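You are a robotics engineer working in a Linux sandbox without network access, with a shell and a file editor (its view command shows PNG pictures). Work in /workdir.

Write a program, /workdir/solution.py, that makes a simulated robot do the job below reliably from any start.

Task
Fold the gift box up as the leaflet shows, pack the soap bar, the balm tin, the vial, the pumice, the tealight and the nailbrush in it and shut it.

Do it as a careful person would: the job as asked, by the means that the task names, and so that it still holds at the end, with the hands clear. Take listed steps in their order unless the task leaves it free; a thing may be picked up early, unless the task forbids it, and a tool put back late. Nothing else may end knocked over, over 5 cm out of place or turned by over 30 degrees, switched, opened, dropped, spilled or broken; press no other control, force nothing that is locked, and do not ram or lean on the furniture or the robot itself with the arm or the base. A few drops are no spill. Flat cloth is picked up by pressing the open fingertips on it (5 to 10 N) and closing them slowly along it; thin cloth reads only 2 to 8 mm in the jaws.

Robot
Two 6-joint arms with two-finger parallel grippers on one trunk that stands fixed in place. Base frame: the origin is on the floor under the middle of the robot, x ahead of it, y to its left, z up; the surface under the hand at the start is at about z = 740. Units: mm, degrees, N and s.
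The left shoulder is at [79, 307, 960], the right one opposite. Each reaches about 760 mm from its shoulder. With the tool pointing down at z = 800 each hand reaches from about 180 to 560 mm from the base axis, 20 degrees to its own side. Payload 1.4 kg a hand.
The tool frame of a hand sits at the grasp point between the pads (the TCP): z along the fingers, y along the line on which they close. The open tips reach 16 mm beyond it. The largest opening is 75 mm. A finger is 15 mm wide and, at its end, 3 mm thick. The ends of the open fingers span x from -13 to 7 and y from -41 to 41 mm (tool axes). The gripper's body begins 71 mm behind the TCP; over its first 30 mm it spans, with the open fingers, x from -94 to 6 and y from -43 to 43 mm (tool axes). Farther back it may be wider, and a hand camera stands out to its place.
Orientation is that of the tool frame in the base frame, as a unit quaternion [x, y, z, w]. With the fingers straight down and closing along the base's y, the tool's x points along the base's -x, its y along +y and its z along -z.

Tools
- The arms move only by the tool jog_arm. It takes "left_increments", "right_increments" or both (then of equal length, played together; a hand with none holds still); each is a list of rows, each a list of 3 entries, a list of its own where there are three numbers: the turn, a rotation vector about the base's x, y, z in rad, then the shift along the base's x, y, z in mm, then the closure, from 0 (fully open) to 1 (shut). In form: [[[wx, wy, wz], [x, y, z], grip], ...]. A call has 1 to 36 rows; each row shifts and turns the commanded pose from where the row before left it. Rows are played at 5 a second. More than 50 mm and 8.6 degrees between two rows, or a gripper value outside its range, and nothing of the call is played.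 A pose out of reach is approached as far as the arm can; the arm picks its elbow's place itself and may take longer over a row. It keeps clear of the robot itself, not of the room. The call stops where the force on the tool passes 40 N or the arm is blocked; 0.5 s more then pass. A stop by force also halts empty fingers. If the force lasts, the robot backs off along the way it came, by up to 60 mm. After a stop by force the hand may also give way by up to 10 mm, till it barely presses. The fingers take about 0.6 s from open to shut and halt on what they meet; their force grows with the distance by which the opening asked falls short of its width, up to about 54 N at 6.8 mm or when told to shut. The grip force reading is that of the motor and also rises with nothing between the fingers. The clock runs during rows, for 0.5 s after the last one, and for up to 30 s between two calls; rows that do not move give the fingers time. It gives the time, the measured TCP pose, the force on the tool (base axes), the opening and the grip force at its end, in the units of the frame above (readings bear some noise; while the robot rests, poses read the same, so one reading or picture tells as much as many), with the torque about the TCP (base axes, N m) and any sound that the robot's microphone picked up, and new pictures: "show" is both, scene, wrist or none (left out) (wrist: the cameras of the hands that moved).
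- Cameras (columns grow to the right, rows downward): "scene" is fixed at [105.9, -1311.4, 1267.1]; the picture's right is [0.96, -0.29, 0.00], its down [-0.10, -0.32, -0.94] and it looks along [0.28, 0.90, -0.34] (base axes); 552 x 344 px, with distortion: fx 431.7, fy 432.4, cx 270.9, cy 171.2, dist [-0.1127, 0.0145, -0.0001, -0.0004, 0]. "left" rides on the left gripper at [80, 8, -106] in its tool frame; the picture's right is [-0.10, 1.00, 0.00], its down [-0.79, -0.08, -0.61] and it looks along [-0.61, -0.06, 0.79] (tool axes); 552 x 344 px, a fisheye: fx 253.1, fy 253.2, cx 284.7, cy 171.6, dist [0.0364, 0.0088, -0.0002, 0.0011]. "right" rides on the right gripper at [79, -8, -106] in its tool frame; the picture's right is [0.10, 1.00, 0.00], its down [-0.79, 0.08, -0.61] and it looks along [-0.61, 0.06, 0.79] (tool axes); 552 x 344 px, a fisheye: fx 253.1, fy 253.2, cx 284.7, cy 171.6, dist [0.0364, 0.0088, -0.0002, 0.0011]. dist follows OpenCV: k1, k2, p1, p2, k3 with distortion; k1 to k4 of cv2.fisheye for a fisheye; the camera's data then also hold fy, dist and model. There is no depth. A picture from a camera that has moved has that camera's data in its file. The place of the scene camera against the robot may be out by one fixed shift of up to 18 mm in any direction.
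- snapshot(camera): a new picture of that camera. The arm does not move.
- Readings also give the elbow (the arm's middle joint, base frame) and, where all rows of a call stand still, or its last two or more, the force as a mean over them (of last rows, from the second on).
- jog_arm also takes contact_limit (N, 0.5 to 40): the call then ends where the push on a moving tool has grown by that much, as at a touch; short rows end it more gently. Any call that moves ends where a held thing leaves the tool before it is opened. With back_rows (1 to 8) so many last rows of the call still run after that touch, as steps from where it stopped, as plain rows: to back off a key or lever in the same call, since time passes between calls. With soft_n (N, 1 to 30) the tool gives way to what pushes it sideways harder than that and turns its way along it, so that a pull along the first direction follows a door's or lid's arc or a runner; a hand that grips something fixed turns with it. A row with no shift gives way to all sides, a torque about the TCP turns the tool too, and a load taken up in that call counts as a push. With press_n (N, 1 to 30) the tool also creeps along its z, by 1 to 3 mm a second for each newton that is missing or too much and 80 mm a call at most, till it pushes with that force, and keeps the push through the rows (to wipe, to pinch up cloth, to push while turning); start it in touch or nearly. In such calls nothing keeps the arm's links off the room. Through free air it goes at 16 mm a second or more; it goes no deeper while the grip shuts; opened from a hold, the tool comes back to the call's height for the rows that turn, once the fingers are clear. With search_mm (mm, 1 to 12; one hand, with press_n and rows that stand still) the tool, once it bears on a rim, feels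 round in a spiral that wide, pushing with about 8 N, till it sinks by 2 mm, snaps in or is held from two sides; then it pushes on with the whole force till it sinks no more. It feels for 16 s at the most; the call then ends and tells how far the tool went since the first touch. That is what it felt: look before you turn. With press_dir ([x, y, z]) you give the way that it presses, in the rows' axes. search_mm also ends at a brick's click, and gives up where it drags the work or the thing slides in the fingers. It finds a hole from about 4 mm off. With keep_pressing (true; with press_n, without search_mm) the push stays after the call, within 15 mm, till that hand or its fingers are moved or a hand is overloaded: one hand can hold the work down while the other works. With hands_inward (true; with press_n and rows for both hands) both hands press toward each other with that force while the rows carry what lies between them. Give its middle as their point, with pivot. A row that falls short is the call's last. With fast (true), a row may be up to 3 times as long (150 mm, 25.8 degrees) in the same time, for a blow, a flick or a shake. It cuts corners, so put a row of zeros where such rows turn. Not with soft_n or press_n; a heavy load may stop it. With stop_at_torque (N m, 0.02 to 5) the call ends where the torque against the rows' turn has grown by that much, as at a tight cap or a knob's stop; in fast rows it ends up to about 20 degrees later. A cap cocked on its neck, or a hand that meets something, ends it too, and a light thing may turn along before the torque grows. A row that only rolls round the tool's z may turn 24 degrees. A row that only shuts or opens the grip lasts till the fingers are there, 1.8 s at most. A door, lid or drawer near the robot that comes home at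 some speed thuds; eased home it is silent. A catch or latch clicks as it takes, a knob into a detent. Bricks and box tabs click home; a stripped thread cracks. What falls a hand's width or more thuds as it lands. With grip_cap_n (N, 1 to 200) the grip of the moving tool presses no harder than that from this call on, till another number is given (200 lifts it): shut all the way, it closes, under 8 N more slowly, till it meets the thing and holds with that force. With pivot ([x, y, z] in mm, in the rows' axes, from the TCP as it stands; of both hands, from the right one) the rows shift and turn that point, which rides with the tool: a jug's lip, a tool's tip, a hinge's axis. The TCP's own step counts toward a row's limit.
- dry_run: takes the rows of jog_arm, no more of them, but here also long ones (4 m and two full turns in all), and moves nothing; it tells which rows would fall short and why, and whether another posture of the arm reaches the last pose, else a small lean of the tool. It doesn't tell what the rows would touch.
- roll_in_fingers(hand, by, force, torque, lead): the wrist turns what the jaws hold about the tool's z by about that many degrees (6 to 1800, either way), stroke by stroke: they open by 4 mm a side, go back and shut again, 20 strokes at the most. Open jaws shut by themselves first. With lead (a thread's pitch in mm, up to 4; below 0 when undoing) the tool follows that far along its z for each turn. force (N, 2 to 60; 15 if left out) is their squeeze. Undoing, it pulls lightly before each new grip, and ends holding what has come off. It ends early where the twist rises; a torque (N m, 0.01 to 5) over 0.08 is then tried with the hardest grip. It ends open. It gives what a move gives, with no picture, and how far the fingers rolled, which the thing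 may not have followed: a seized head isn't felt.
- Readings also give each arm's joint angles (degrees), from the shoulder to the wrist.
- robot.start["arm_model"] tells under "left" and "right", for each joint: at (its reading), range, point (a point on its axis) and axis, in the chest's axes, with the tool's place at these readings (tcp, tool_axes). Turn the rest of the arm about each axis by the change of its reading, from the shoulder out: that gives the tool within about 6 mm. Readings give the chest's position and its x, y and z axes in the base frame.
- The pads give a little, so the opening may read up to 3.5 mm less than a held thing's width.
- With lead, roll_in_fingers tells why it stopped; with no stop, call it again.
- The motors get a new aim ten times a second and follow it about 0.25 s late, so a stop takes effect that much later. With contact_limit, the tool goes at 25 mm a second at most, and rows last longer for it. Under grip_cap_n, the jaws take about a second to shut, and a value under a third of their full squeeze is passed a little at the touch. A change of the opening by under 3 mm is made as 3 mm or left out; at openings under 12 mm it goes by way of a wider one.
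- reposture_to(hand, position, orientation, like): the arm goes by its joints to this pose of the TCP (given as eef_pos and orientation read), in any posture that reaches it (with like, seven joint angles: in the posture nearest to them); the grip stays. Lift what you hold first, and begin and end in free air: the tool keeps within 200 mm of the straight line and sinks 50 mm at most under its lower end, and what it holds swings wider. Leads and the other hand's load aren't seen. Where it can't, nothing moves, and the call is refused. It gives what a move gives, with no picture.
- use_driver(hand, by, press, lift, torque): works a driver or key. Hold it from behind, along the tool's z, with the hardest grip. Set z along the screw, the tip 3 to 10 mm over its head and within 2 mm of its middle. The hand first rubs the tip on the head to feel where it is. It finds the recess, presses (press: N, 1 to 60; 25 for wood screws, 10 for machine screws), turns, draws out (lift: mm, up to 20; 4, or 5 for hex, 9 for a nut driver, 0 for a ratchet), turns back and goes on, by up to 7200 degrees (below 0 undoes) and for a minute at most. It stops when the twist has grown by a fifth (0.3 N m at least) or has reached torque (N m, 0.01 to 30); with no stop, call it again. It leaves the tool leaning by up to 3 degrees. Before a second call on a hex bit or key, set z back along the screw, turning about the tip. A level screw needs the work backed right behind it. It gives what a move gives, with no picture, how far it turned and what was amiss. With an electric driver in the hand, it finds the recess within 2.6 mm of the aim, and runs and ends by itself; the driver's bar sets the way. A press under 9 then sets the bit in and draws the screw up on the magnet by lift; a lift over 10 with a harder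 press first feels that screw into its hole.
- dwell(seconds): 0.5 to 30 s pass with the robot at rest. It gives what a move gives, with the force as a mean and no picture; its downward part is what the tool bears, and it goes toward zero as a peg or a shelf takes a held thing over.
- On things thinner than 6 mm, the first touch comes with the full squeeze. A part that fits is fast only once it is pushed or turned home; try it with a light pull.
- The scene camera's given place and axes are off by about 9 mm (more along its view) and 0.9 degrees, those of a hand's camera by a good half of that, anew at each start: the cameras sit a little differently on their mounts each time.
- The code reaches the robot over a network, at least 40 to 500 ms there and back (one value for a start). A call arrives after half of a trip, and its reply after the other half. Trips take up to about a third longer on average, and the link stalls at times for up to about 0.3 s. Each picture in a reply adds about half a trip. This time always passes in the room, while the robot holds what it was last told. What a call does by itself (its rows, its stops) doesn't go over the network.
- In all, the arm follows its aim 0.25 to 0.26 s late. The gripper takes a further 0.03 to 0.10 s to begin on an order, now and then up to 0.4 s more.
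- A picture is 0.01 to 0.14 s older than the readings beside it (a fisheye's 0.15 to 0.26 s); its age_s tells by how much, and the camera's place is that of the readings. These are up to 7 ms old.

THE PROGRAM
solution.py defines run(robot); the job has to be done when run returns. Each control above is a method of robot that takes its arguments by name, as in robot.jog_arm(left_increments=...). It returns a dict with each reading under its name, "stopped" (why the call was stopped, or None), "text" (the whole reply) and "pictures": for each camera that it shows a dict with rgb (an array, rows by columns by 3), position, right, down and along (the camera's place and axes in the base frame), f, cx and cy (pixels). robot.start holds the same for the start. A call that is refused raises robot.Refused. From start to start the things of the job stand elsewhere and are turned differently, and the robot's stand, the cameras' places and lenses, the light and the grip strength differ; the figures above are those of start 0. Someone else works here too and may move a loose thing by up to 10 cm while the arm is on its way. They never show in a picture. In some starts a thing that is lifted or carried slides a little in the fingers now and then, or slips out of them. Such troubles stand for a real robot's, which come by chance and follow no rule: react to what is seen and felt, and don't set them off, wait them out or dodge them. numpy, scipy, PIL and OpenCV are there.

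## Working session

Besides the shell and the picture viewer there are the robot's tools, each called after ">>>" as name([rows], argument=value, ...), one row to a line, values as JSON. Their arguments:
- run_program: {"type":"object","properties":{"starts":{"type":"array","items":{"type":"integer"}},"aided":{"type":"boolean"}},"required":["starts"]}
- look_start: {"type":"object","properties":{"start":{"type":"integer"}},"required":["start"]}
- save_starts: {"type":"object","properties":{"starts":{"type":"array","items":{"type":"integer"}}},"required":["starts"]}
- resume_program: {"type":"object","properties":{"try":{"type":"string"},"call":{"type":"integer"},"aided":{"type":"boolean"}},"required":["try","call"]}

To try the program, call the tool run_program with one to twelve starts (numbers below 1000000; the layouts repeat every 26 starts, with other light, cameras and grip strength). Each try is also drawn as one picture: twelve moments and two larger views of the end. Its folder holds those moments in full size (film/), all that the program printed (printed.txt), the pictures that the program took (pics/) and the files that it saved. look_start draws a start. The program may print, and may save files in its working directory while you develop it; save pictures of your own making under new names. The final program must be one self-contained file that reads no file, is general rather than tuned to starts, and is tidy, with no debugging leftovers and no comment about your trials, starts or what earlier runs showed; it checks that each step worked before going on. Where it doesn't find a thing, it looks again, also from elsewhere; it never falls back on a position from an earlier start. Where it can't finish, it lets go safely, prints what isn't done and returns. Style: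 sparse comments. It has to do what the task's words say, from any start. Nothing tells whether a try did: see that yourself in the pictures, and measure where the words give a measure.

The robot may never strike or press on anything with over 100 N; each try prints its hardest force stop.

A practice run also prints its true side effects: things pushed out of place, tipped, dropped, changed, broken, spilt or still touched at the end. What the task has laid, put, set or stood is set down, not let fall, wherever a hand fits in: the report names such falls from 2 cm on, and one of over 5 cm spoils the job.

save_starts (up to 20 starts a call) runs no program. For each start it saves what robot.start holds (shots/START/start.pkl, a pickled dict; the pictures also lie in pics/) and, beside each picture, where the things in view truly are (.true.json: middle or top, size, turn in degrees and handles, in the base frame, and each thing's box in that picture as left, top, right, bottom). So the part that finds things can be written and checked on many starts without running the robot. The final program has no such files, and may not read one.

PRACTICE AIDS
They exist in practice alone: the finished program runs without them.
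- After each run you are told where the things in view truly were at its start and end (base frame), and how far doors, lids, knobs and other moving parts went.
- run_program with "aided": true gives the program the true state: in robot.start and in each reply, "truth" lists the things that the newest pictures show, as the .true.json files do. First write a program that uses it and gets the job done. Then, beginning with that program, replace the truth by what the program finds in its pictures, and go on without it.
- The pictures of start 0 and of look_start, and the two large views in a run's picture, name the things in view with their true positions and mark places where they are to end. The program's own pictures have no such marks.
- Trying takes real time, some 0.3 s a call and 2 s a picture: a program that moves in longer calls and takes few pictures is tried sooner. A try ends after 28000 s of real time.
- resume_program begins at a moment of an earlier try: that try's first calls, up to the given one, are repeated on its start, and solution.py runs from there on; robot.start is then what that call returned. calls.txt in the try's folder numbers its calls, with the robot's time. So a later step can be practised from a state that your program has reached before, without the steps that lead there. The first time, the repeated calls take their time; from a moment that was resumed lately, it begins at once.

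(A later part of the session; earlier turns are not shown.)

```bash
cd /workdir && wc -l src/*.py && cat src/a_geom.py src/b_arm.py
```

```text
   108 src/a_geom.py
   111 src/b_arm.py
    78 src/c_box.py
   248 src/d_see.py
   179 src/e_cell.py
   383 src/f_moves.py
   149 src/g_look.py
   182 src/g_survey.py
   538 src/h_fold.py
   131 src/i_pack.py
   118 src/j_job.py
    12 src/z_run.py
  2237 total
from collections import namedtuple
from copy import copy
from functools import lru_cache, partial
from itertools import chain, islice

import cv2
import numpy as np
from scipy import ndimage
from scipy.spatial.distance import cdist
from scipy.spatial.transform import Rotation

# ---------------------------------------------------------------- geometry

TABLE = 740.0
DOWN = np.diag([-1.0, 1.0, -1.0])
HANDS = ("left", "right")


class Trouble(Exception):
    """A step that could not be done."""


def vec(*a):
    return np.array(a, float)


def unit(v):
    return v / (np.linalg.norm(v, axis=-1, keepdims=True) + 1e-12)


def skew(a):
    return np.array([[0, -a[2], a[1]], [a[2], 0, -a[0]], [-a[1], a[0], 0]])


def turn(axis, deg):
    k, t = skew(axis), np.radians(deg)
    return np.eye(3) + np.sin(t) * k + (1 - np.cos(t)) * k @ k


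def spin(v):
    """Rotation matrix of a rotation vector in degrees."""
    n = np.linalg.norm(v)
    return turn(v / n, n) if n > 1e-9 else np.eye(3)


def spin_of(R):
    return np.degrees(Rotation.from_matrix(R).as_rotvec())


def rx(deg):
    return turn((1, 0, 0), deg)


def ry(deg):
    return turn((0, 1, 0), deg)


def rz(deg):
    return turn((0, 0, 1), deg)


def sin(deg):
    return np.sin(np.radians(deg))


def cos(deg):
    return np.cos(np.radians(deg))


def heading(v):
    return np.degrees(np.arctan2(v[1], v[0]))


def wrap(deg, period=360):
    return (deg + period / 2) % period - period / 2


def slopes(f, x, step=1e-3):
    y = f(x)
    return np.array([(f(x + step * e) - y) / step for e in np.eye(len(x))]).T


def sample(img, uv):
    return ndimage.map_coordinates(img, [uv[..., 1], uv[..., 0]], order=1, mode="nearest")


class Picture:
    """A hand camera's picture with its fisheye lens; points are given in the camera's axes."""

    def __init__(self, data, rgb, white):
        self.rgb, self.white = rgb, white
        self.k = np.asarray(data["dist"], float)
        self.f = vec(data["f"], data["fy"])
        self.c = vec(data["cx"], data["cy"])
        self.size = vec(*self.rgb.shape[1::-1])

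    def stretch(self, t):
        k = self.k
        return 1 + t ** 2 * (k[0] + t ** 2 * (k[1] + t ** 2 * (k[2] + t ** 2 * k[3])))

    def pixels(self, X):
        r = np.hypot(X[..., 0], X[..., 1]) + 1e-9
        t = np.arctan2(r, X[..., 2])
        return X[..., :2] * (t * self.stretch(t) / r)[..., None] * self.f + self.c

    def holds(self, uv, rim=4):
        inside = np.all((uv > rim) & (uv < self.size - 1 - rim), axis=-1)
        return inside & (np.linalg.norm(uv - self.c, axis=-1) < 285 - rim)


# ---------------------------------------------------------------- arms

WORK = vec(380, 0, TABLE)
# What differs between an arm's readings and its true pose: joint zeros, sag of the wrist,
# turn and shift of its foot, turn and shift of its camera.
ARM_SPREAD = np.r_[0.5, 1.2, 1.2, 3.5, 1.5, 3.0, 0.1, 0.2, [0.9] * 3, [9.0] * 3, [0.4] * 3, [6.0] * 3]
BACKLASH = vec(0.1, 0, 0, 0, 0.07, 0.04)
FRICTION = vec(0.15, 0.3, 0.25, 0.25, 0.28, 0.2)
STIFFNESS = vec(80, 80, 80, 10, 10, 10)
# An arm that trails its command by much more than this counts as blocked.
LONGEST_LEAD, LONGEST_WRIST_LEAD = 88, 8.6


class Arm:
    def __init__(self, name, start):
        model, chest = start["arm_model"][name], np.array(start["chest position"])
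        self.name, self.side = name, 1 if name == "left" else -1
        self.used = [i for i, a in enumerate(model["axis"]) if np.linalg.norm(a) > 0.5]
        self.zero = np.array(model["at"])[self.used]
        self.low, self.high = np.array(model["range"])[self.used].T
        self.points = np.array(model["point"])[self.used] + chest
        self.axes = unit(np.array(model["axis"])[self.used])
        self.p0 = np.array(start[name + "_eef_pos"], float)
        self.R0 = Rotation.from_matrix(np.array(model["tool_axes"]).T).as_matrix()
        self.cross = [(skew(a), skew(a) @ skew(a)) for a in self.axes]
        along = unit(vec(-0.6093, -0.0596 * self.side, 0.7907))
        right = unit(np.cross(np.cross(along, vec(-0.0975 * self.side, 0.9952, 0)), along))
        self.mount = vec(79.7, 7.8 * self.side, -106.5), np.array([right, np.cross(along, right), along]).T
        self.errors = np.zeros(len(ARM_SPREAD))
        self.q, self.trend = self.zero.copy(), np.zeros(6)
        self.goal, self.trim, self.bias = self.q.copy(), np.zeros(6), np.zeros(6)
        self.sent = self.chain(self.q)[:2]
        self.grip, self.width, self.exit, self.hold, self.load = 0.0, 75.0, [], None, np.zeros((0, 4))

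    def chain(self, q):
        """Tool pose, joint points and joint axes as the readings have them."""
        R, t, points, axes = np.eye(3), np.zeros(3), np.zeros((6, 3)), np.zeros((6, 3))
        angles = np.radians(q - self.zero)
        for j, (k, kk) in enumerate(self.cross):
            points[j], axes[j] = R @ self.points[j] + t, R @ self.axes[j]
            R = R @ (np.eye(3) + np.sin(angles[j]) * k + (1 - np.cos(angles[j])) * kk)
            t = points[j] - R @ self.points[j]
        return R @ self.p0 + t, R @ self.R0, points, axes

    def true_chain(self, q, errors=None):
        e = self.errors if errors is None else errors
        p, R, points, axes = self.chain(q)
        lever = p + R @ (-40, 0, -100) - points[3:5]
        load = 0.011 * (lever[:, 0] * axes[3:5, 1] - lever[:, 1] * axes[3:5, 0])
        q = q + e[:6]
        q[3:5] += (0.2 + e[6:8]) * load
        p, R, points, axes = self.chain(q)
        Q = spin(e[8:11])
        shift = WORK - Q @ WORK + e[11:14]
        return Q @ p + shift, Q @ R, points @ Q.T + shift, axes @ Q.T

    def pose(self, errors=None, q=None):
        return self.true_chain(self.q - BACKLASH * self.trend if q is None else q, errors)[:2]

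    def camera_on_tool(self, e):
        return self.mount[0] + e[3:], spin(e[:3]) @ self.mount[1]

    def camera(self, errors=None, q=None):
        e = self.errors if errors is None else errors
        (p, R), (mp, mR) = self.pose(e, q), self.camera_on_tool(e[14:])
        return p + R @ mp, R @ mR

    def room(self, q):
        return min((q - self.low).min(), (self.high - q).min(), q[2] - 24, 65 - abs(q[4] - 90))

    def solve(self, p, R, q=None, chain=None):
        """Joint angles for a true pose and their least distance from a limit (below 0: no reach)."""
        if q is None:
            out = heading(p - self.points[0])
            roll = wrap(heading(-R[:, 0]) - out)
            q = vec(out * self.axes[0][2], 30, 95, 35, 90, 0)
            q[5] = np.clip(roll * np.sign(self.chain(q)[3][5, 2]), -110, 110)
        for _ in range(30):
            pp, RR, points, axes = (chain or self.true_chain)(q)
            miss = np.r_[p - pp, 3.5 * spin_of(R @ RR.T)]
            if miss @ miss < 0.01:
                return q, self.room(q)
            J = np.vstack([np.radians(np.cross(axes, pp - points)).T, 3.5 * axes.T])
            step = J.T @ np.linalg.solve(J @ J.T + 0.01 * np.eye(6), miss)
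            q = q + step * min(1, 25 / np.abs(step).max())
        return q, -100.0

    def strain(self, q, point, push):
        """How far the joints' aims must lead for a point of the tool to push with that force."""
        p, R, points, axes = self.true_chain(q)
        levers = np.cross(axes, p + R @ point - points)
        lead = levers @ push / 1000 / STIFFNESS
        return np.degrees(lead) / max(1, np.linalg.norm(lead @ levers) / LONGEST_LEAD, np.degrees(abs(lead[3])) / LONGEST_WRIST_LEAD)

    def pushing(self, point):
        """The force that the joints' lag tells at a point of the tool."""
        p, R, points, axes = self.true_chain(self.q)
        torque = np.radians(self.goal + self.bias + self.trim - FRICTION * self.trend - self.q) * STIFFNESS
        weight = 1 / (FRICTION * STIFFNESS)
        return np.linalg.lstsq(weight[:, None] * np.cross(axes, p + R @ point - points) / 1000, weight * torque, rcond=None)[0]

    def read(self, reply):
        q = np.array(reply[self.name + "_joint angles"], float)[self.used]
        p, _, points, axes = self.chain(q)
        J = np.radians(np.cross(axes, p - points)).T
        q = q + J.T @ np.linalg.solve(J @ J.T + 25 * np.eye(3), np.array(reply[self.name + "_eef_pos"]) - p)
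        self.trend = np.clip(self.trend + (q - self.q) / 0.15, -1, 1)
        self.q, self.width = q, reply[self.name + "_grip_width"]
        self.force = np.array(reply.get(self.name + "_mean force", reply[self.name + "_contact_force"]), float)
```

```bash
cd /workdir && cat src/e_cell.py
```

```text
# ---------------------------------------------------------------- robot and belief

TIP = vec(-0.5, 0, 16)
# A point of the tool at a place in the box frame, with the tool's axes, its closure, its push and the creases' angles then.
Aim = namedtuple("Aim", "at R point grip push shape", defaults=(TIP, None, np.zeros(3), None))
ONE_VIEW = np.diag(np.r_[[0.15] * 3, [0.7] * 3] ** 2)


class Cell:
    """The two arms, and a Gaussian belief about their errors and the box's place."""

    def __init__(self, robot):
        self.robot, self.reply = robot, robot.start
        self.arms = {h: Arm(h, robot.start) for h in HANDS}
        self.left, self.right = self.arms["left"], self.arms["right"]
        for arm in self.arms.values():
            arm.read(robot.start)
        self.box = WORK * (1, 1, 0)
        self.angles = dict(FLAT)
        self.cover = np.diag(np.r_[ARM_SPREAD, ARM_SPREAD, 12, 12, 3] ** 2)
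        self.clicks = 0

    def other(self, arm):
        return self.right if arm is self.left else self.left

    def part(self, arm):
        return np.arange(len(ARM_SPREAD)) + (0 if arm is self.left else len(ARM_SPREAD))

    def to_world(self, p, R=np.eye(3)):
        B = rz(self.box[2])
        return B @ p + vec(*self.box[:2], TABLE), B @ R

    def to_box(self, p, R=np.eye(3), box=None):
        box = self.box if box is None else box
        B = rz(-box[2])
        return B @ (p - vec(*box[:2], TABLE)), B @ R

    def correct(self, index, H, cover, x, after):
        """Take in a fit that moved H @ state (prior covariance cover) by x and left the covariance after."""
        gain = self.cover[:, index] @ H.T @ np.linalg.inv(cover)
        step = gain @ x
        self.cover = self.cover - gain @ (cover - after) @ gain.T
        for arm in self.arms.values():
            arm.errors = arm.errors + step[self.part(arm)]
        self.box = self.box + step[-3:]

    def learn_mount(self, arm, pic):
        fit = fit_fingers(pic, arm)
        if fit:
            index = self.part(arm)[14:]
            cover = self.cover[np.ix_(index, index)]
            H, noise = np.eye(6), np.linalg.inv(fit[1]) + np.diag([0.05] * 3 + [0.3] * 3) ** 2
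            K = cover @ np.linalg.inv(cover + noise)
            self.correct(index, H, cover, K @ (fit[0] - arm.errors[14:]), cover - K @ cover)
        return fit is not None

    @property
    def belief(self):
        return self.box, dict(self.angles), self.cover.copy(), self.left.errors, self.right.errors

    @belief.setter
    def belief(self, belief):
        self.box, angles, cover, self.left.errors, self.right.errors = belief
        self.angles, self.cover = dict(angles), cover.copy()

    def forget_box(self, mm, deg):
        self.cover[-3:], self.cover[:, -3:] = 0, 0
        self.cover[-3:, -3:] = np.diag([mm, mm, deg]) ** 2

    def glimpse_box(self, arm, pic, loose, mm, deg):
        """Bring the box's place and loose creases (name: spread) near to what a hand picture shows."""
        votes, camera = card_votes(pic), arm.camera()
        x0, spread = np.r_[self.box, [self.angles[n] for n in loose]], np.r_[mm, mm, deg, list(loose.values())]

        def score(x):
            mask = silhouette(pic, *self.to_box(*camera, x[:3]), {**self.angles, **dict(zip(loose, x[3:]))})
            return (votes * mask).sum() - 3 * (((x - x0) / spread) ** 2).sum()

        x = max((climb(score, x0 + np.r_[0, 0, 0, k * spread[3:]], spread) for k in ((0, -1, 1) if loose else (0,))), key=lambda r: r[0])[1]
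        self.box, self.angles = x[:3], {**self.angles, **dict(zip(loose, x[3:]))}

    def see_box(self, arm, pic, loose=None):
        """Update the belief from a hand picture; None if the box is not as expected."""
        index = np.r_[self.part(arm), -3, -2, -1]
        x0 = np.r_[arm.errors, self.box]
        eye, axes = self.to_box(*arm.camera())

        def view(x):
            e, A = self.to_box(*arm.camera(x[:-3]), x[-3:])
            return np.r_[spin_of(A @ axes.T), e - eye]

        H = slopes(view, x0)
        cover = H @ self.cover[np.ix_(index, index)] @ H.T + ONE_VIEW
        fit = fit_box(pic, eye, axes, cover, self.angles, loose or {})
        self.last_fit = fit
        if not fit or fit["count"] < 30 or fit["share"] < 0.45 or fit["x"] @ np.linalg.solve(cover, fit["x"]) > 45:
            return None
        self.correct(index, H, cover, fit["x"], fit["cover"])
        self.angles = fit["angles"]
        return fit

    def take(self, reply):
        self.clicks += str(reply.get("heard")).count("click")
        self.reply = reply
        for arm in self.arms.values():
            arm.read(reply)
            if reply["stopped"] or any(k.startswith(arm.name + " hand out of reach") for k in reply):
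                arm.goal, arm.trim, arm.bias, arm.sent = arm.q.copy(), np.zeros(6), np.zeros(6), arm.chain(arm.q)[:2]
        return reply

    def play(self, tracks, rest=0, show=None, **options):
        """Play joint tracks {arm: [(q, grip, bias), ...]} together, one entry a row."""
        if self.robot is None:
            for arm, track in tracks.items():
                arm.goal, arm.grip, arm.bias = track[-1] if track else (arm.goal, arm.grip, arm.bias)
                arm.q = arm.goal
            return {"stopped": None}
        count = max(len(t) for t in tracks.values()) + rest
        for first in range(0, count, 36):
            call = dict(options)
            for arm, track in tracks.items():
                rows = []
                for k in range(first, min(count, first + 36)):
                    q, arm.grip, arm.bias = track[min(k, len(track) - 1)] if track else (arm.goal, arm.grip, arm.bias)
                    arm.trim = np.clip(arm.trim + q - arm.goal, np.minimum(arm.trim, -FRICTION), np.maximum(arm.trim, FRICTION))
                    arm.goal = q
                    p, R = arm.chain(q + arm.trim + arm.bias)[:2]
                    w, shift = spin_of(R @ arm.sent[1].T), p - arm.sent[0]
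                    w, shift = np.array([w, shift]) / max(1, np.linalg.norm(w) / 8.5, np.linalg.norm(shift) / 49)
                    rows.append([np.radians(w).tolist(), shift.tolist(), float(arm.grip)])
                    arm.sent = arm.sent[0] + shift, spin(w) @ arm.sent[1]
                call[arm.name + "_increments"] = rows
            if show and first + 36 >= count:
                call["show"] = show
            reply = self.take(self.robot.jog_arm(**call))
            if reply["stopped"]:
                break
        return reply

    def tool_pose(self, aim):
        return self.to_world(aim.at - aim.R @ aim.point, aim.R)

    def joints(self, arm, aim, near=None):
        q, room = arm.solve(*self.tool_pose(aim), near)
        if room < 1:
            raise Trouble(f"the {arm.name} hand cannot reach {aim.at.round()} of the box")
        return q

    def sweep(self, plans, step):
        """Joint tracks along straight lines through each arm's aims, in step with each other."""
        tracks = {arm: [(arm.goal, arm.grip, arm.bias)] for arm in plans}
        for aims in zip(*plans.values()):
            legs, size = [], 0
            for arm, aim in zip(plans, aims):
                q, grip, bias = tracks[arm][-1]
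                p, R = self.to_box(*arm.true_chain(q)[:2])
                wide = 0 if aim.grip is None else aim.grip - grip
                point = aim.point + (0, 37.5 * wide * np.sign(aim.point[1]), 0)
                p, w = p + R @ point, spin_of(aim.R @ R.T)
                lead = arm.strain(self.joints(arm, aim, q), aim.point, rz(self.box[2]) @ aim.push) - bias
                size = max(size, np.linalg.norm(aim.at - p) / step, np.linalg.norm(w) / min(6.0, step), np.abs(lead).max() / 1.5)
                legs.append((arm, aim, p, R, point, w, grip, wide, bias, lead))
            for arm, aim, p, R, point, w, grip, wide, bias, lead in legs:
                for t in np.linspace(0, 1, int(size) + 2)[1:]:
                    between = Aim(p + t * (aim.at - p), spin(t * w) @ R, point + t * (aim.point - point))
                    tracks[arm].append((self.joints(arm, between, tracks[arm][-1][0]), grip + t * wide, bias + t * lead))
        return {arm: track[1:] for arm, track in tracks.items()}

    def settle(self, *arms, within=1.2):
        """Work off what the soft joints leave between goal and reading."""
        for _ in range(3):
            off = [a for a in arms if np.linalg.norm(a.chain(a.q)[0] - a.chain(a.goal)[0]) > within]
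            if not off:
                break
            for arm in off:
                arm.trim = np.clip(arm.trim + 0.9 * (arm.goal - arm.q), -2, 2)
            self.play({arm: [] for arm in off}, rest=1)
```

```bash
cd /workdir && cat src/f_moves.py
```

```text
# ---------------------------------------------------------------- keeping clear


def make_hand():
    """Balls that cover a hand: place in the tool frame, radius, and the finger that carries each (or 0)."""
    balls = []
    for s in (1, -1):
        for h, t in ((2, 3.2), (14, 5.5), (28, 8.3), (42, 13.5), (56, 19), (68, 24)):
            balls += [(7 - t / 2, s * t / 2, 16 - h, t / 2, s), (-h / 2, s * t / 3, 16 - h, 1 + t / 3, s),
                      (-5 - h, s * t / 4, 16 - h, 1 + t / 3, s)]
        balls.append((-87, s * 21, -56, 8, s))
    balls += [(x, s * y, z, 9, 0) for x, y, z in ((-85, 35, -76), (-58, 36, -75), (-32, 37, -73), (-4, 34, -69), (-44, 25, -112)) for s in (1, -1)]
    balls += [(x, 0, z, r, 0) for x, z, r in ((-88, -72, 9), (-88, -107, 9), (-2, -75, 9), (-2, -112, 9), (-44, -95, 22), (-43, -130, 22),
                                              (32, -120, 9), (60, -126, 9), (80, -110, 10), (92, -121, 13))]
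    return np.array(balls, float)


HAND = make_hand()
FINGERS = int(np.count_nonzero(HAND[:, 4]))
# Balls over the forearm and the two links of the wrist, each in its own frame.
LINKS = (vec((0, 27, -243, 80), (0, 12, -150, 32), (0, 25, -105, 34), (0, 16, -50, 40), (0, -3, 0, 48)),
         vec((0, -49, 70, 27), (0, -77, 56, 28), *[(s * x, y, z, r) for x, y, z, r in ((20, -25, 4, 27), (21, -72, 85, 11), (11, -91, 82, 15)) for s in (1, -1)]),
         vec((17, 0, 0, 29), (-22, 0, -15, 27), (-44, 0, 8, 30)))
LINK_RADII = np.concatenate(LINKS)[:, 3]
# Something to stay above: middle, heading, half sizes and top.
Block = namedtuple("Block", "at turn half top")
TRUNK = Block(vec(-145, 0), 0, vec(300, 420), 850)
SHOULDERS = [Block(vec(60, y), 0, vec(45, 45), 1020) for y in (-300, 300)]
PARKED = vec(-12, 0, 90, 75, 90, 0)
UP = vec(0, 0, 1)
SHUT = 1.0


def tool(yaw, lean_u=0.0, lean_v=0.0):
    """Tool axes: the fingers' slanted edge faces yaw, and the hand leans toward +u and +v by so many degrees."""
    return spin(vec(-lean_v, lean_u, 0)) @ rz(yaw) @ DOWN


def beyond(block, xy):
    """How far places lie outside a block."""
    X = np.abs((xy - block.at) @ rz(block.turn)[:2, :2]) - block.half
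    return np.linalg.norm(np.maximum(X, 0), axis=-1) + np.minimum(X.max(-1), 0)


def gap_to_blocks(balls, blocks):
    gap = np.inf
    for block in blocks:
        out, over = beyond(block, balls[:, :2]), balls[:, 2] - block.top
        gap = min(gap, (np.hypot(np.maximum(out, 0), np.maximum(over, 0)) + np.minimum(np.maximum(out, over), 0) - balls[:, 3]).min())
    return gap


def closure(width):
    return 1 - width / 75


def low_corner(R, y=0.0):
    """The lowest point of a fingertip's end."""
    return vec(-0.5 - 7 * np.clip(R[2, 0] / 0.1, -1, 1), y, 16)


def make_skin():
    """Points on the four long edges of the shut fingers, from the middle of their tip."""
    h = np.arange(0, 71, 2.0)
    thick = np.interp(h, (0, 30, 40, 71), (3, 8.3, 12.8, 25.6))
    return np.concatenate([np.c_[x, s * thick, -h] for s in (1, -1) for x in (7.5 + 0 * h, -7.5 - h)])


FINGER_SKIN = make_skin()


def by_cost(*ranges):
    """All combinations of (values, best, cost per unit), the cheapest first."""
    grid = np.array(np.meshgrid(*[r[0] for r in ranges], indexing="ij"), float).reshape(len(ranges), -1).T
    cost = sum(((grid[:, k] - best) * weight) ** 2 for k, (_, best, weight) in enumerate(ranges))
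    return grid[np.argsort(cost, kind="stable")]


def arm_points(hand, p, R, at, axes):
    yaw = axes[4] * np.sign(axes[4] @ (at[4] - at[3]))
    frames = (at[3], axes[3], unit(at[3] - at[2])), (at[3], axes[3], yaw), (at[4], yaw, R[:, 2])
    return np.concatenate([p + hand @ R.T] + [o + link[:, :3] @ (x, skew(z) @ x, z) for link, (o, x, z) in zip(LINKS, frames)])


def gap_between(a, b):
    """Between two arms' balls; the robot itself keeps a margin free, going by its readings."""
    reach = a[:, None, 3] + b[None, :, 3]
    return min((cdist(a[:, :3], b[:, :3]) - reach).min(), (cdist(a[:, 4:], b[:, 4:]) - reach).min() - 3)


def paces(a, b):
    """The distance between two sets of joint angles, in steps of about a centimetre."""
    return np.abs((b - a) / (1.5, 1.5, 2, 3, 4, 6)).max(-1)


def grow_path(arm, goal, clear):
    """Grow two random trees of joint angles toward each other."""
    random, trees = np.random.default_rng(0), [[[arm.goal]], [[goal]]]

    def extend(tree, q):
        branch = tree[int(np.argmin(paces(np.array([b[-1] for b in tree]), q)))]
        q = branch[-1] + (q - branch[-1]) * min(1, 5 / (paces(branch[-1], q) + 1e-9))
        if arm.room(q) > 0 and clear(branch[-1], q):
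            tree.append(branch + [q])
            return True

    for k in range(900):
        near, far = trees[k % 2], trees[1 - k % 2]
        if extend(near, near[random.integers(len(near))][-1] + random.normal(size=6) * (12, 12, 16, 24, 24, 36)):
            while extend(far, near[-1][-1]):
                if paces(far[-1][-1], near[-1][-1]) < 1e-3:
                    rough, path = trees[0][-1] + trees[1][-1][-2::-1], [arm.goal]
                    while len(rough) > 1:
                        rough = rough[next(n for n in range(len(rough) - 1, 0, -1) if n == 1 or clear(rough[0], rough[n])):]
                        path.append(rough[0])
                    return path


class Mover(Cell):
    """Chooses poses that are in reach and clear, and travels between them."""

    def __init__(self, robot):
        super().__init__(robot)
        self.blocks = {"trunk": TRUNK}
        self.holder = self.held = self.pressing = None
        self.room, self.margin = np.inf, 0

    def rehearse(self, step, box):
        """The least room that a step would have with the box at a place; nothing moves."""
        twin = copy(self)
        twin.arms = {name: copy(arm) for name, arm in self.arms.items()}
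        twin.left, twin.right = twin.arms.values()
        twin.robot, twin.holder, twin.box, twin.angles, twin.room = None, None, box, dict(self.angles), np.inf
        for arm in twin.arms.values():
            arm.goal, arm.exit = PARKED, []
        try:
            step(twin)
        except Trouble:
            return -np.inf
        return twin.room

    def need(self, arm, room):
        self.room = min(self.room, room)
        if room < 2:
            raise Trouble(f"the {arm.name} hand has no room for its next move")

    def expect(self, arm, low, high, what):
        if self.robot and not low <= arm.width <= high:
            raise Trouble(f"the {arm.name} hand does not feel {what} between its fingers")

    def balls(self, arm, q=None, grip=None):
        """Balls over hand and forearm: true place, radius, and place as the readings have it."""
        local = HAND[:, :3] + np.outer(HAND[:, 4], (0, 37.5 * (1 - (arm.grip if grip is None else grip)), 0))
        local, q = np.r_[local, arm.load[:, :3]], arm.goal if q is None else q
        true, read = arm_points(local, *arm.true_chain(q)), arm_points(local, *arm.chain(q))
        return np.c_[true, np.r_[HAND[:, 3], arm.load[:, 3], LINK_RADII], read]

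    def gap_to_box(self, balls, angles, skip=()):
        P, gap = (balls[:, :3] - vec(*self.box[:2], TABLE)) @ rz(self.box[2]), np.inf
        for name, (R, t) in fold_frames(angles).items():
            if name not in skip:
                X = (P - t) @ R
                gap = min(gap, (np.hypot(np.maximum(outside(name, X[:, :2]), 0), X[:, 2] - CARD / 2) - balls[:, 3]).min())
        return gap - CARD / 2

    def gap_to_trunk(self, balls):
        return gap_to_blocks(balls[:, [4, 5, 6, 3]], [TRUNK, *SHOULDERS]) - 11.5

    def gap_to_room(self, balls):
        low = (balls[:, 2] - balls[:, 3]).min()
        return min(low - TABLE, gap_to_blocks(balls, [block for block in self.blocks.values() if block.top > low - 30]))

    def fingers(self, aim, grip=None):
        """The balls over the fingers alone, at an aim."""
        p, R = self.tool_pose(aim)
        local = HAND[:FINGERS, :3] + np.outer(HAND[:FINGERS, 4], (0, 37.5 * (1 - (aim.grip if grip is None else grip)), 0))
        return np.c_[p + local @ R.T, HAND[:FINGERS, 3]]

    def rate(self, arm, aims, avoid=None, shapes=None, least=-np.inf):
        """The least room along aims (mm, or like amounts), and the balls that the arm sweeps."""
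        q, grip, room, swept = None, arm.grip, np.inf if aims else -np.inf, []
        for aim in aims:
            q, free = arm.solve(*self.tool_pose(aim), q)
            room = min(room, 2.5 * free)
            if room < least:
                break
            grip = grip if aim.grip is None else aim.grip
            balls = self.balls(arm, q, grip)
            lead = arm.strain(q, aim.point, rz(self.box[2]) @ aim.push)
            swept += [balls[9:], self.balls(arm, q + lead, grip)[FINGERS:] if aim.push.any() else balls[-1:]]
            room = min(room, 2.5 * arm.room(q + lead), self.gap_to_room(balls[FINGERS:]), 2 - self.margin + self.gap_to_trunk(np.concatenate(swept[-2:])),
                       self.gap_to_room(balls[:FINGERS][HAND[:FINGERS, 2] < -20]),
                       *[5 + self.gap_to_box(balls[FINGERS:], shape) for shape in ([aim.shape or self.angles] + (shapes or []))])
            if avoid is not None:
                room = min(room, *[gap_between(b, avoid) - self.margin for b in swept[-2:]])
            if room < least:
                break
        return room, np.concatenate(swept or [np.zeros((0, 7))])

    def fitting(self, arm, options, make, enough=14, **limits):
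        """(room, option, swept balls): first those with room enough, in their order, then the tight ones."""
        tight = []
        for option in options:
            room, swept = self.rate(arm, make(*option), least=2, **limits)
            if room >= enough:
                yield room, option, swept
            elif room >= 2:
                tight.append((room, option, swept))
        yield from sorted(tight, key=lambda t: -t[0])

    def choose(self, arm, options, make, **limits):
        room, option, _ = next(self.fitting(arm, options, make, **limits), (0, None, None))
        self.need(arm, room)
        return option

    def way(self, arm, goal, grip):
        """Joint angles to pass through on a clear way to the goal, or None."""
        if self.robot is None:
            return [goal]
        others, known = self.balls(self.other(arm)), {}

        def gap(q):
            balls = self.balls(arm, q, grip)
            return vec(self.gap_to_room(balls), self.gap_to_box(balls, self.angles), gap_between(balls, others), self.gap_to_trunk(balls))

        ends = [(q, np.maximum(gap(q) - (3, 3, 1, 2), (-30, -30, -2, -3))) for q in (arm.goal, goal)]

        def free(q):
            need = np.min([least + max(0, paces(q, end) - 4) * vec(1, 1, 0.5, 0.3) for end, least in ends] + [(14, 14, 14, 5)], axis=0)
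            return (gap(q) > need).all()

        def clear(a, b):
            key = a.tobytes() + b.tobytes()
            if key not in known:
                count = int(paces(a, b)) + 1
                known[key] = all(free(a + (b - a) * k / count) for k in sorted(range(1, count + 1), key=lambda k: k * 7 % count))
            return known[key]

        def asides(q):
            shifts = [vec(-out, -up, -fold, 0, 0, 0) for out in (0, 20, 45) for up, fold in ((0, 0), (8, 0), (18, 0), (30, -10))]
            return [np.clip(q + d, arm.low + 2, arm.high - 2) for d in shifts]

        paths = sorted(([arm.goal, a, b, goal] for a in asides(arm.goal) for b in asides(goal)),
                       key=lambda path: sum(map(paces, path, path[1:])))
        path = next((p for p in paths if clear(p[0], p[1]) and clear(p[2], p[3]) and clear(p[1], p[2])), None)
        path = path or grow_path(arm, goal, clear)
        return path and path[1:]

    def travel(self, arm, goal, grip=None, alone=False, **options):
        """Go through free air to joint angles or an aim, sending the other arm aside if need be."""
        self.leave(arm)
        if isinstance(goal, Aim):
            goal, grip = self.joints(arm, goal), goal.grip
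        grip, other = arm.grip if grip is None else grip, self.other(arm)
        if not alone and not other.exit and gap_between(self.balls(arm, goal, grip), self.balls(other)) < 20:
            self.park(other)
        path = self.way(arm, goal, min(grip, arm.grip))
        if path is None and not alone:
            self.park(other)
            path = self.way(arm, goal, min(grip, arm.grip))
        if path is None:
            raise Trouble(f"the {arm.name} hand finds no clear way")
        track, q0 = [], arm.goal
        for q in path:
            poses = [arm.chain(q0 + t * (q - q0))[:2] for t in np.linspace(0, 1, 7)]
            size = max(max(np.linalg.norm(b[0] - a[0]) / 40, np.linalg.norm(spin_of(b[1] @ a[1].T)) / 7.5)
                       for a, b in zip(poses, poses[1:]))
            count = int(np.ceil(6 * size - 1e-6))
            track += [(q0 + (q - q0) * k / count, grip, np.zeros(6)) for k in range(1, count + 1)]
            q0 = q
        return self.run({arm: track or [(goal, grip, np.zeros(6))]}, **{"rest": 1, **options})

    def park(self, arm):
        if arm.exit or paces(arm.goal, PARKED) > 2:
            self.travel(arm, PARKED, alone=True)

    def run(self, tracks, **options):
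        """Play tracks that must not be stopped."""
        reply = self.play(tracks, **options)
        ends = {arm: track[-1:] for arm, track in tracks.items() if track}
        if not reply["stopped"] and 0 < max([0] + [paces(arm.goal, end[0][0]) for arm, end in ends.items()]) < 3:
            reply = self.play(ends, **{**options, "rest": 2})
        if reply["stopped"]:
            raise Trouble("a move was stopped: " + str(reply["stopped"]))
        for arm, end in ends.items():
            if paces(arm.goal, end[0][0]) > 0.7:
                self.margin += 4
                raise Trouble(f"the {arm.name} hand fell short of where it was sent")
        return reply

    def move(self, arm, aims, step=12.0, **options):
        return self.together({arm: aims}, step, **options)

    def together(self, plans, step=12.0, **options):
        return self.run(self.sweep(plans, step), **options)

    def insist(self, arm, aims, step, **options):
        """Move through aims although card slides between the pads."""
        for aim in aims:
            for _ in range(3):
                stopped = self.play(self.sweep({arm: [aim]}, step), **options)["stopped"]
                if not stopped:
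                    break
                if "held thing" not in stopped:
                    raise Trouble("a move was stopped: " + stopped)

    def leave(self, *arms):
        """Let go of the box."""
        plans = {arm: arm.exit for arm in arms if arm.exit}
        for arm in plans:
            arm.exit, self.holder = [], None if arm is self.holder else self.holder
        if len({len(aims) for aims in plans.values()}) > 1:
            groups = [{arm: aims} for arm, aims in plans.items()]
        else:
            groups = [plans] if plans else []
        for group in groups:
            self.together({arm: aims[:-1] for arm, aims in group.items()}, rest=2)
            self.together({arm: aims[-1:] for arm, aims in group.items()}, 14)

    def wait(self, seconds):
        if self.robot:
            self.take(self.robot.dwell(seconds=seconds))

    def back_off(self):
        """After trouble: loosen the grips and draw both hands up and away from whatever they touch."""
        self.holder = None
        for arm in self.arms.values():
            p, R = self.to_box(*arm.true_chain(arm.goal)[:2])
            grip = min(arm.grip, max(0, closure(arm.width + 16)))
            arm.exit, arm.hold, arm.load = [], None, arm.load[:0]
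            away = unit(UP - R[:, 2])
            for shift in 0 * away, 30 * away, 75 * away + (0, 25 * arm.side, 0):
                if self.gap_to_box(self.balls(arm), self.angles) < 25 or p[2] < 70:
                    try:
                        self.play(self.sweep({arm: [Aim(p + shift, R, np.zeros(3), grip)]}, 8), rest=2, grip_cap_n=200)
                    except Trouble:
                        break

    def hold_aims(self, arm, force, u, v, yaw, lean_u, lean_v):
        R = tool(arm.side * yaw, lean_u, arm.side * lean_v)
        at, tip = vec(u, v, CARD), low_corner(R)
        return [Aim(at + (0, 0, 62), R, tip, 1.0), Aim(at + (0, 0, 9), R, tip), Aim(at, R, tip, push=vec(0, 0, -3)),
                Aim(at, R, tip, push=vec(0, 0, -force))]

    def prepare(self, arm, options, make, places, force):
        """Bring a hand to the start of its best option while the other presses the box's floor down at one of the places."""
        other, best = self.other(arm), (0, None, None)
        leans = by_cost((range(-80, 81, 20), -20, 0.4), (range(-45, 16, 15), -10, 1), (range(0, 41, 10), 20, 1),
                        (range(len(places)), 0, 15))
        holds = [(*places[int(k)], *o) for *o, k in leans[:200]]
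        if self.holder is other and self.held[:2] in places:
            holds.insert(0, self.held)

        def pressing(*hold):
            down = self.hold_aims(other, force, *hold)
            fingers = self.fingers(down[-1], SHUT)
            return down[::-3] if min(self.gap_to_box(fingers, shape, ("floor",)) for shape in shapes) > 6 else []

        for room, option, swept in islice(self.fitting(arm, options, make), 8):
            shapes = [aim.shape for aim in make(*option) if aim.shape] + [self.angles]
            free, hold, _ = next(self.fitting(other, holds, pressing, 10, avoid=swept, shapes=shapes), (0, None, None))
            best = max(best, (min(room, free), option, hold), key=lambda b: b[0])
            if best[0] >= 10:
                break
        self.note(arm, best)
        room, option, hold = best
        self.need(arm, room)
        if self.holder is not other or hold is not self.held:
            self.leave(other)
        self.travel(arm, make(*option)[0])
        down = self.hold_aims(other, force, *hold)
        if self.holder is None:
            self.travel(other, down[0], alone=True)
            self.move(other, down[1:2], 16)
        self.move(other, down[3 if self.holder else 2:], 5, rest=1)
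        self.holder, self.held, self.pressing = other, hold, down[-1]
        other.exit = [down[2], down[1], down[0]._replace(grip=None)]
        return option

    def note(self, arm, best):
        pass
```

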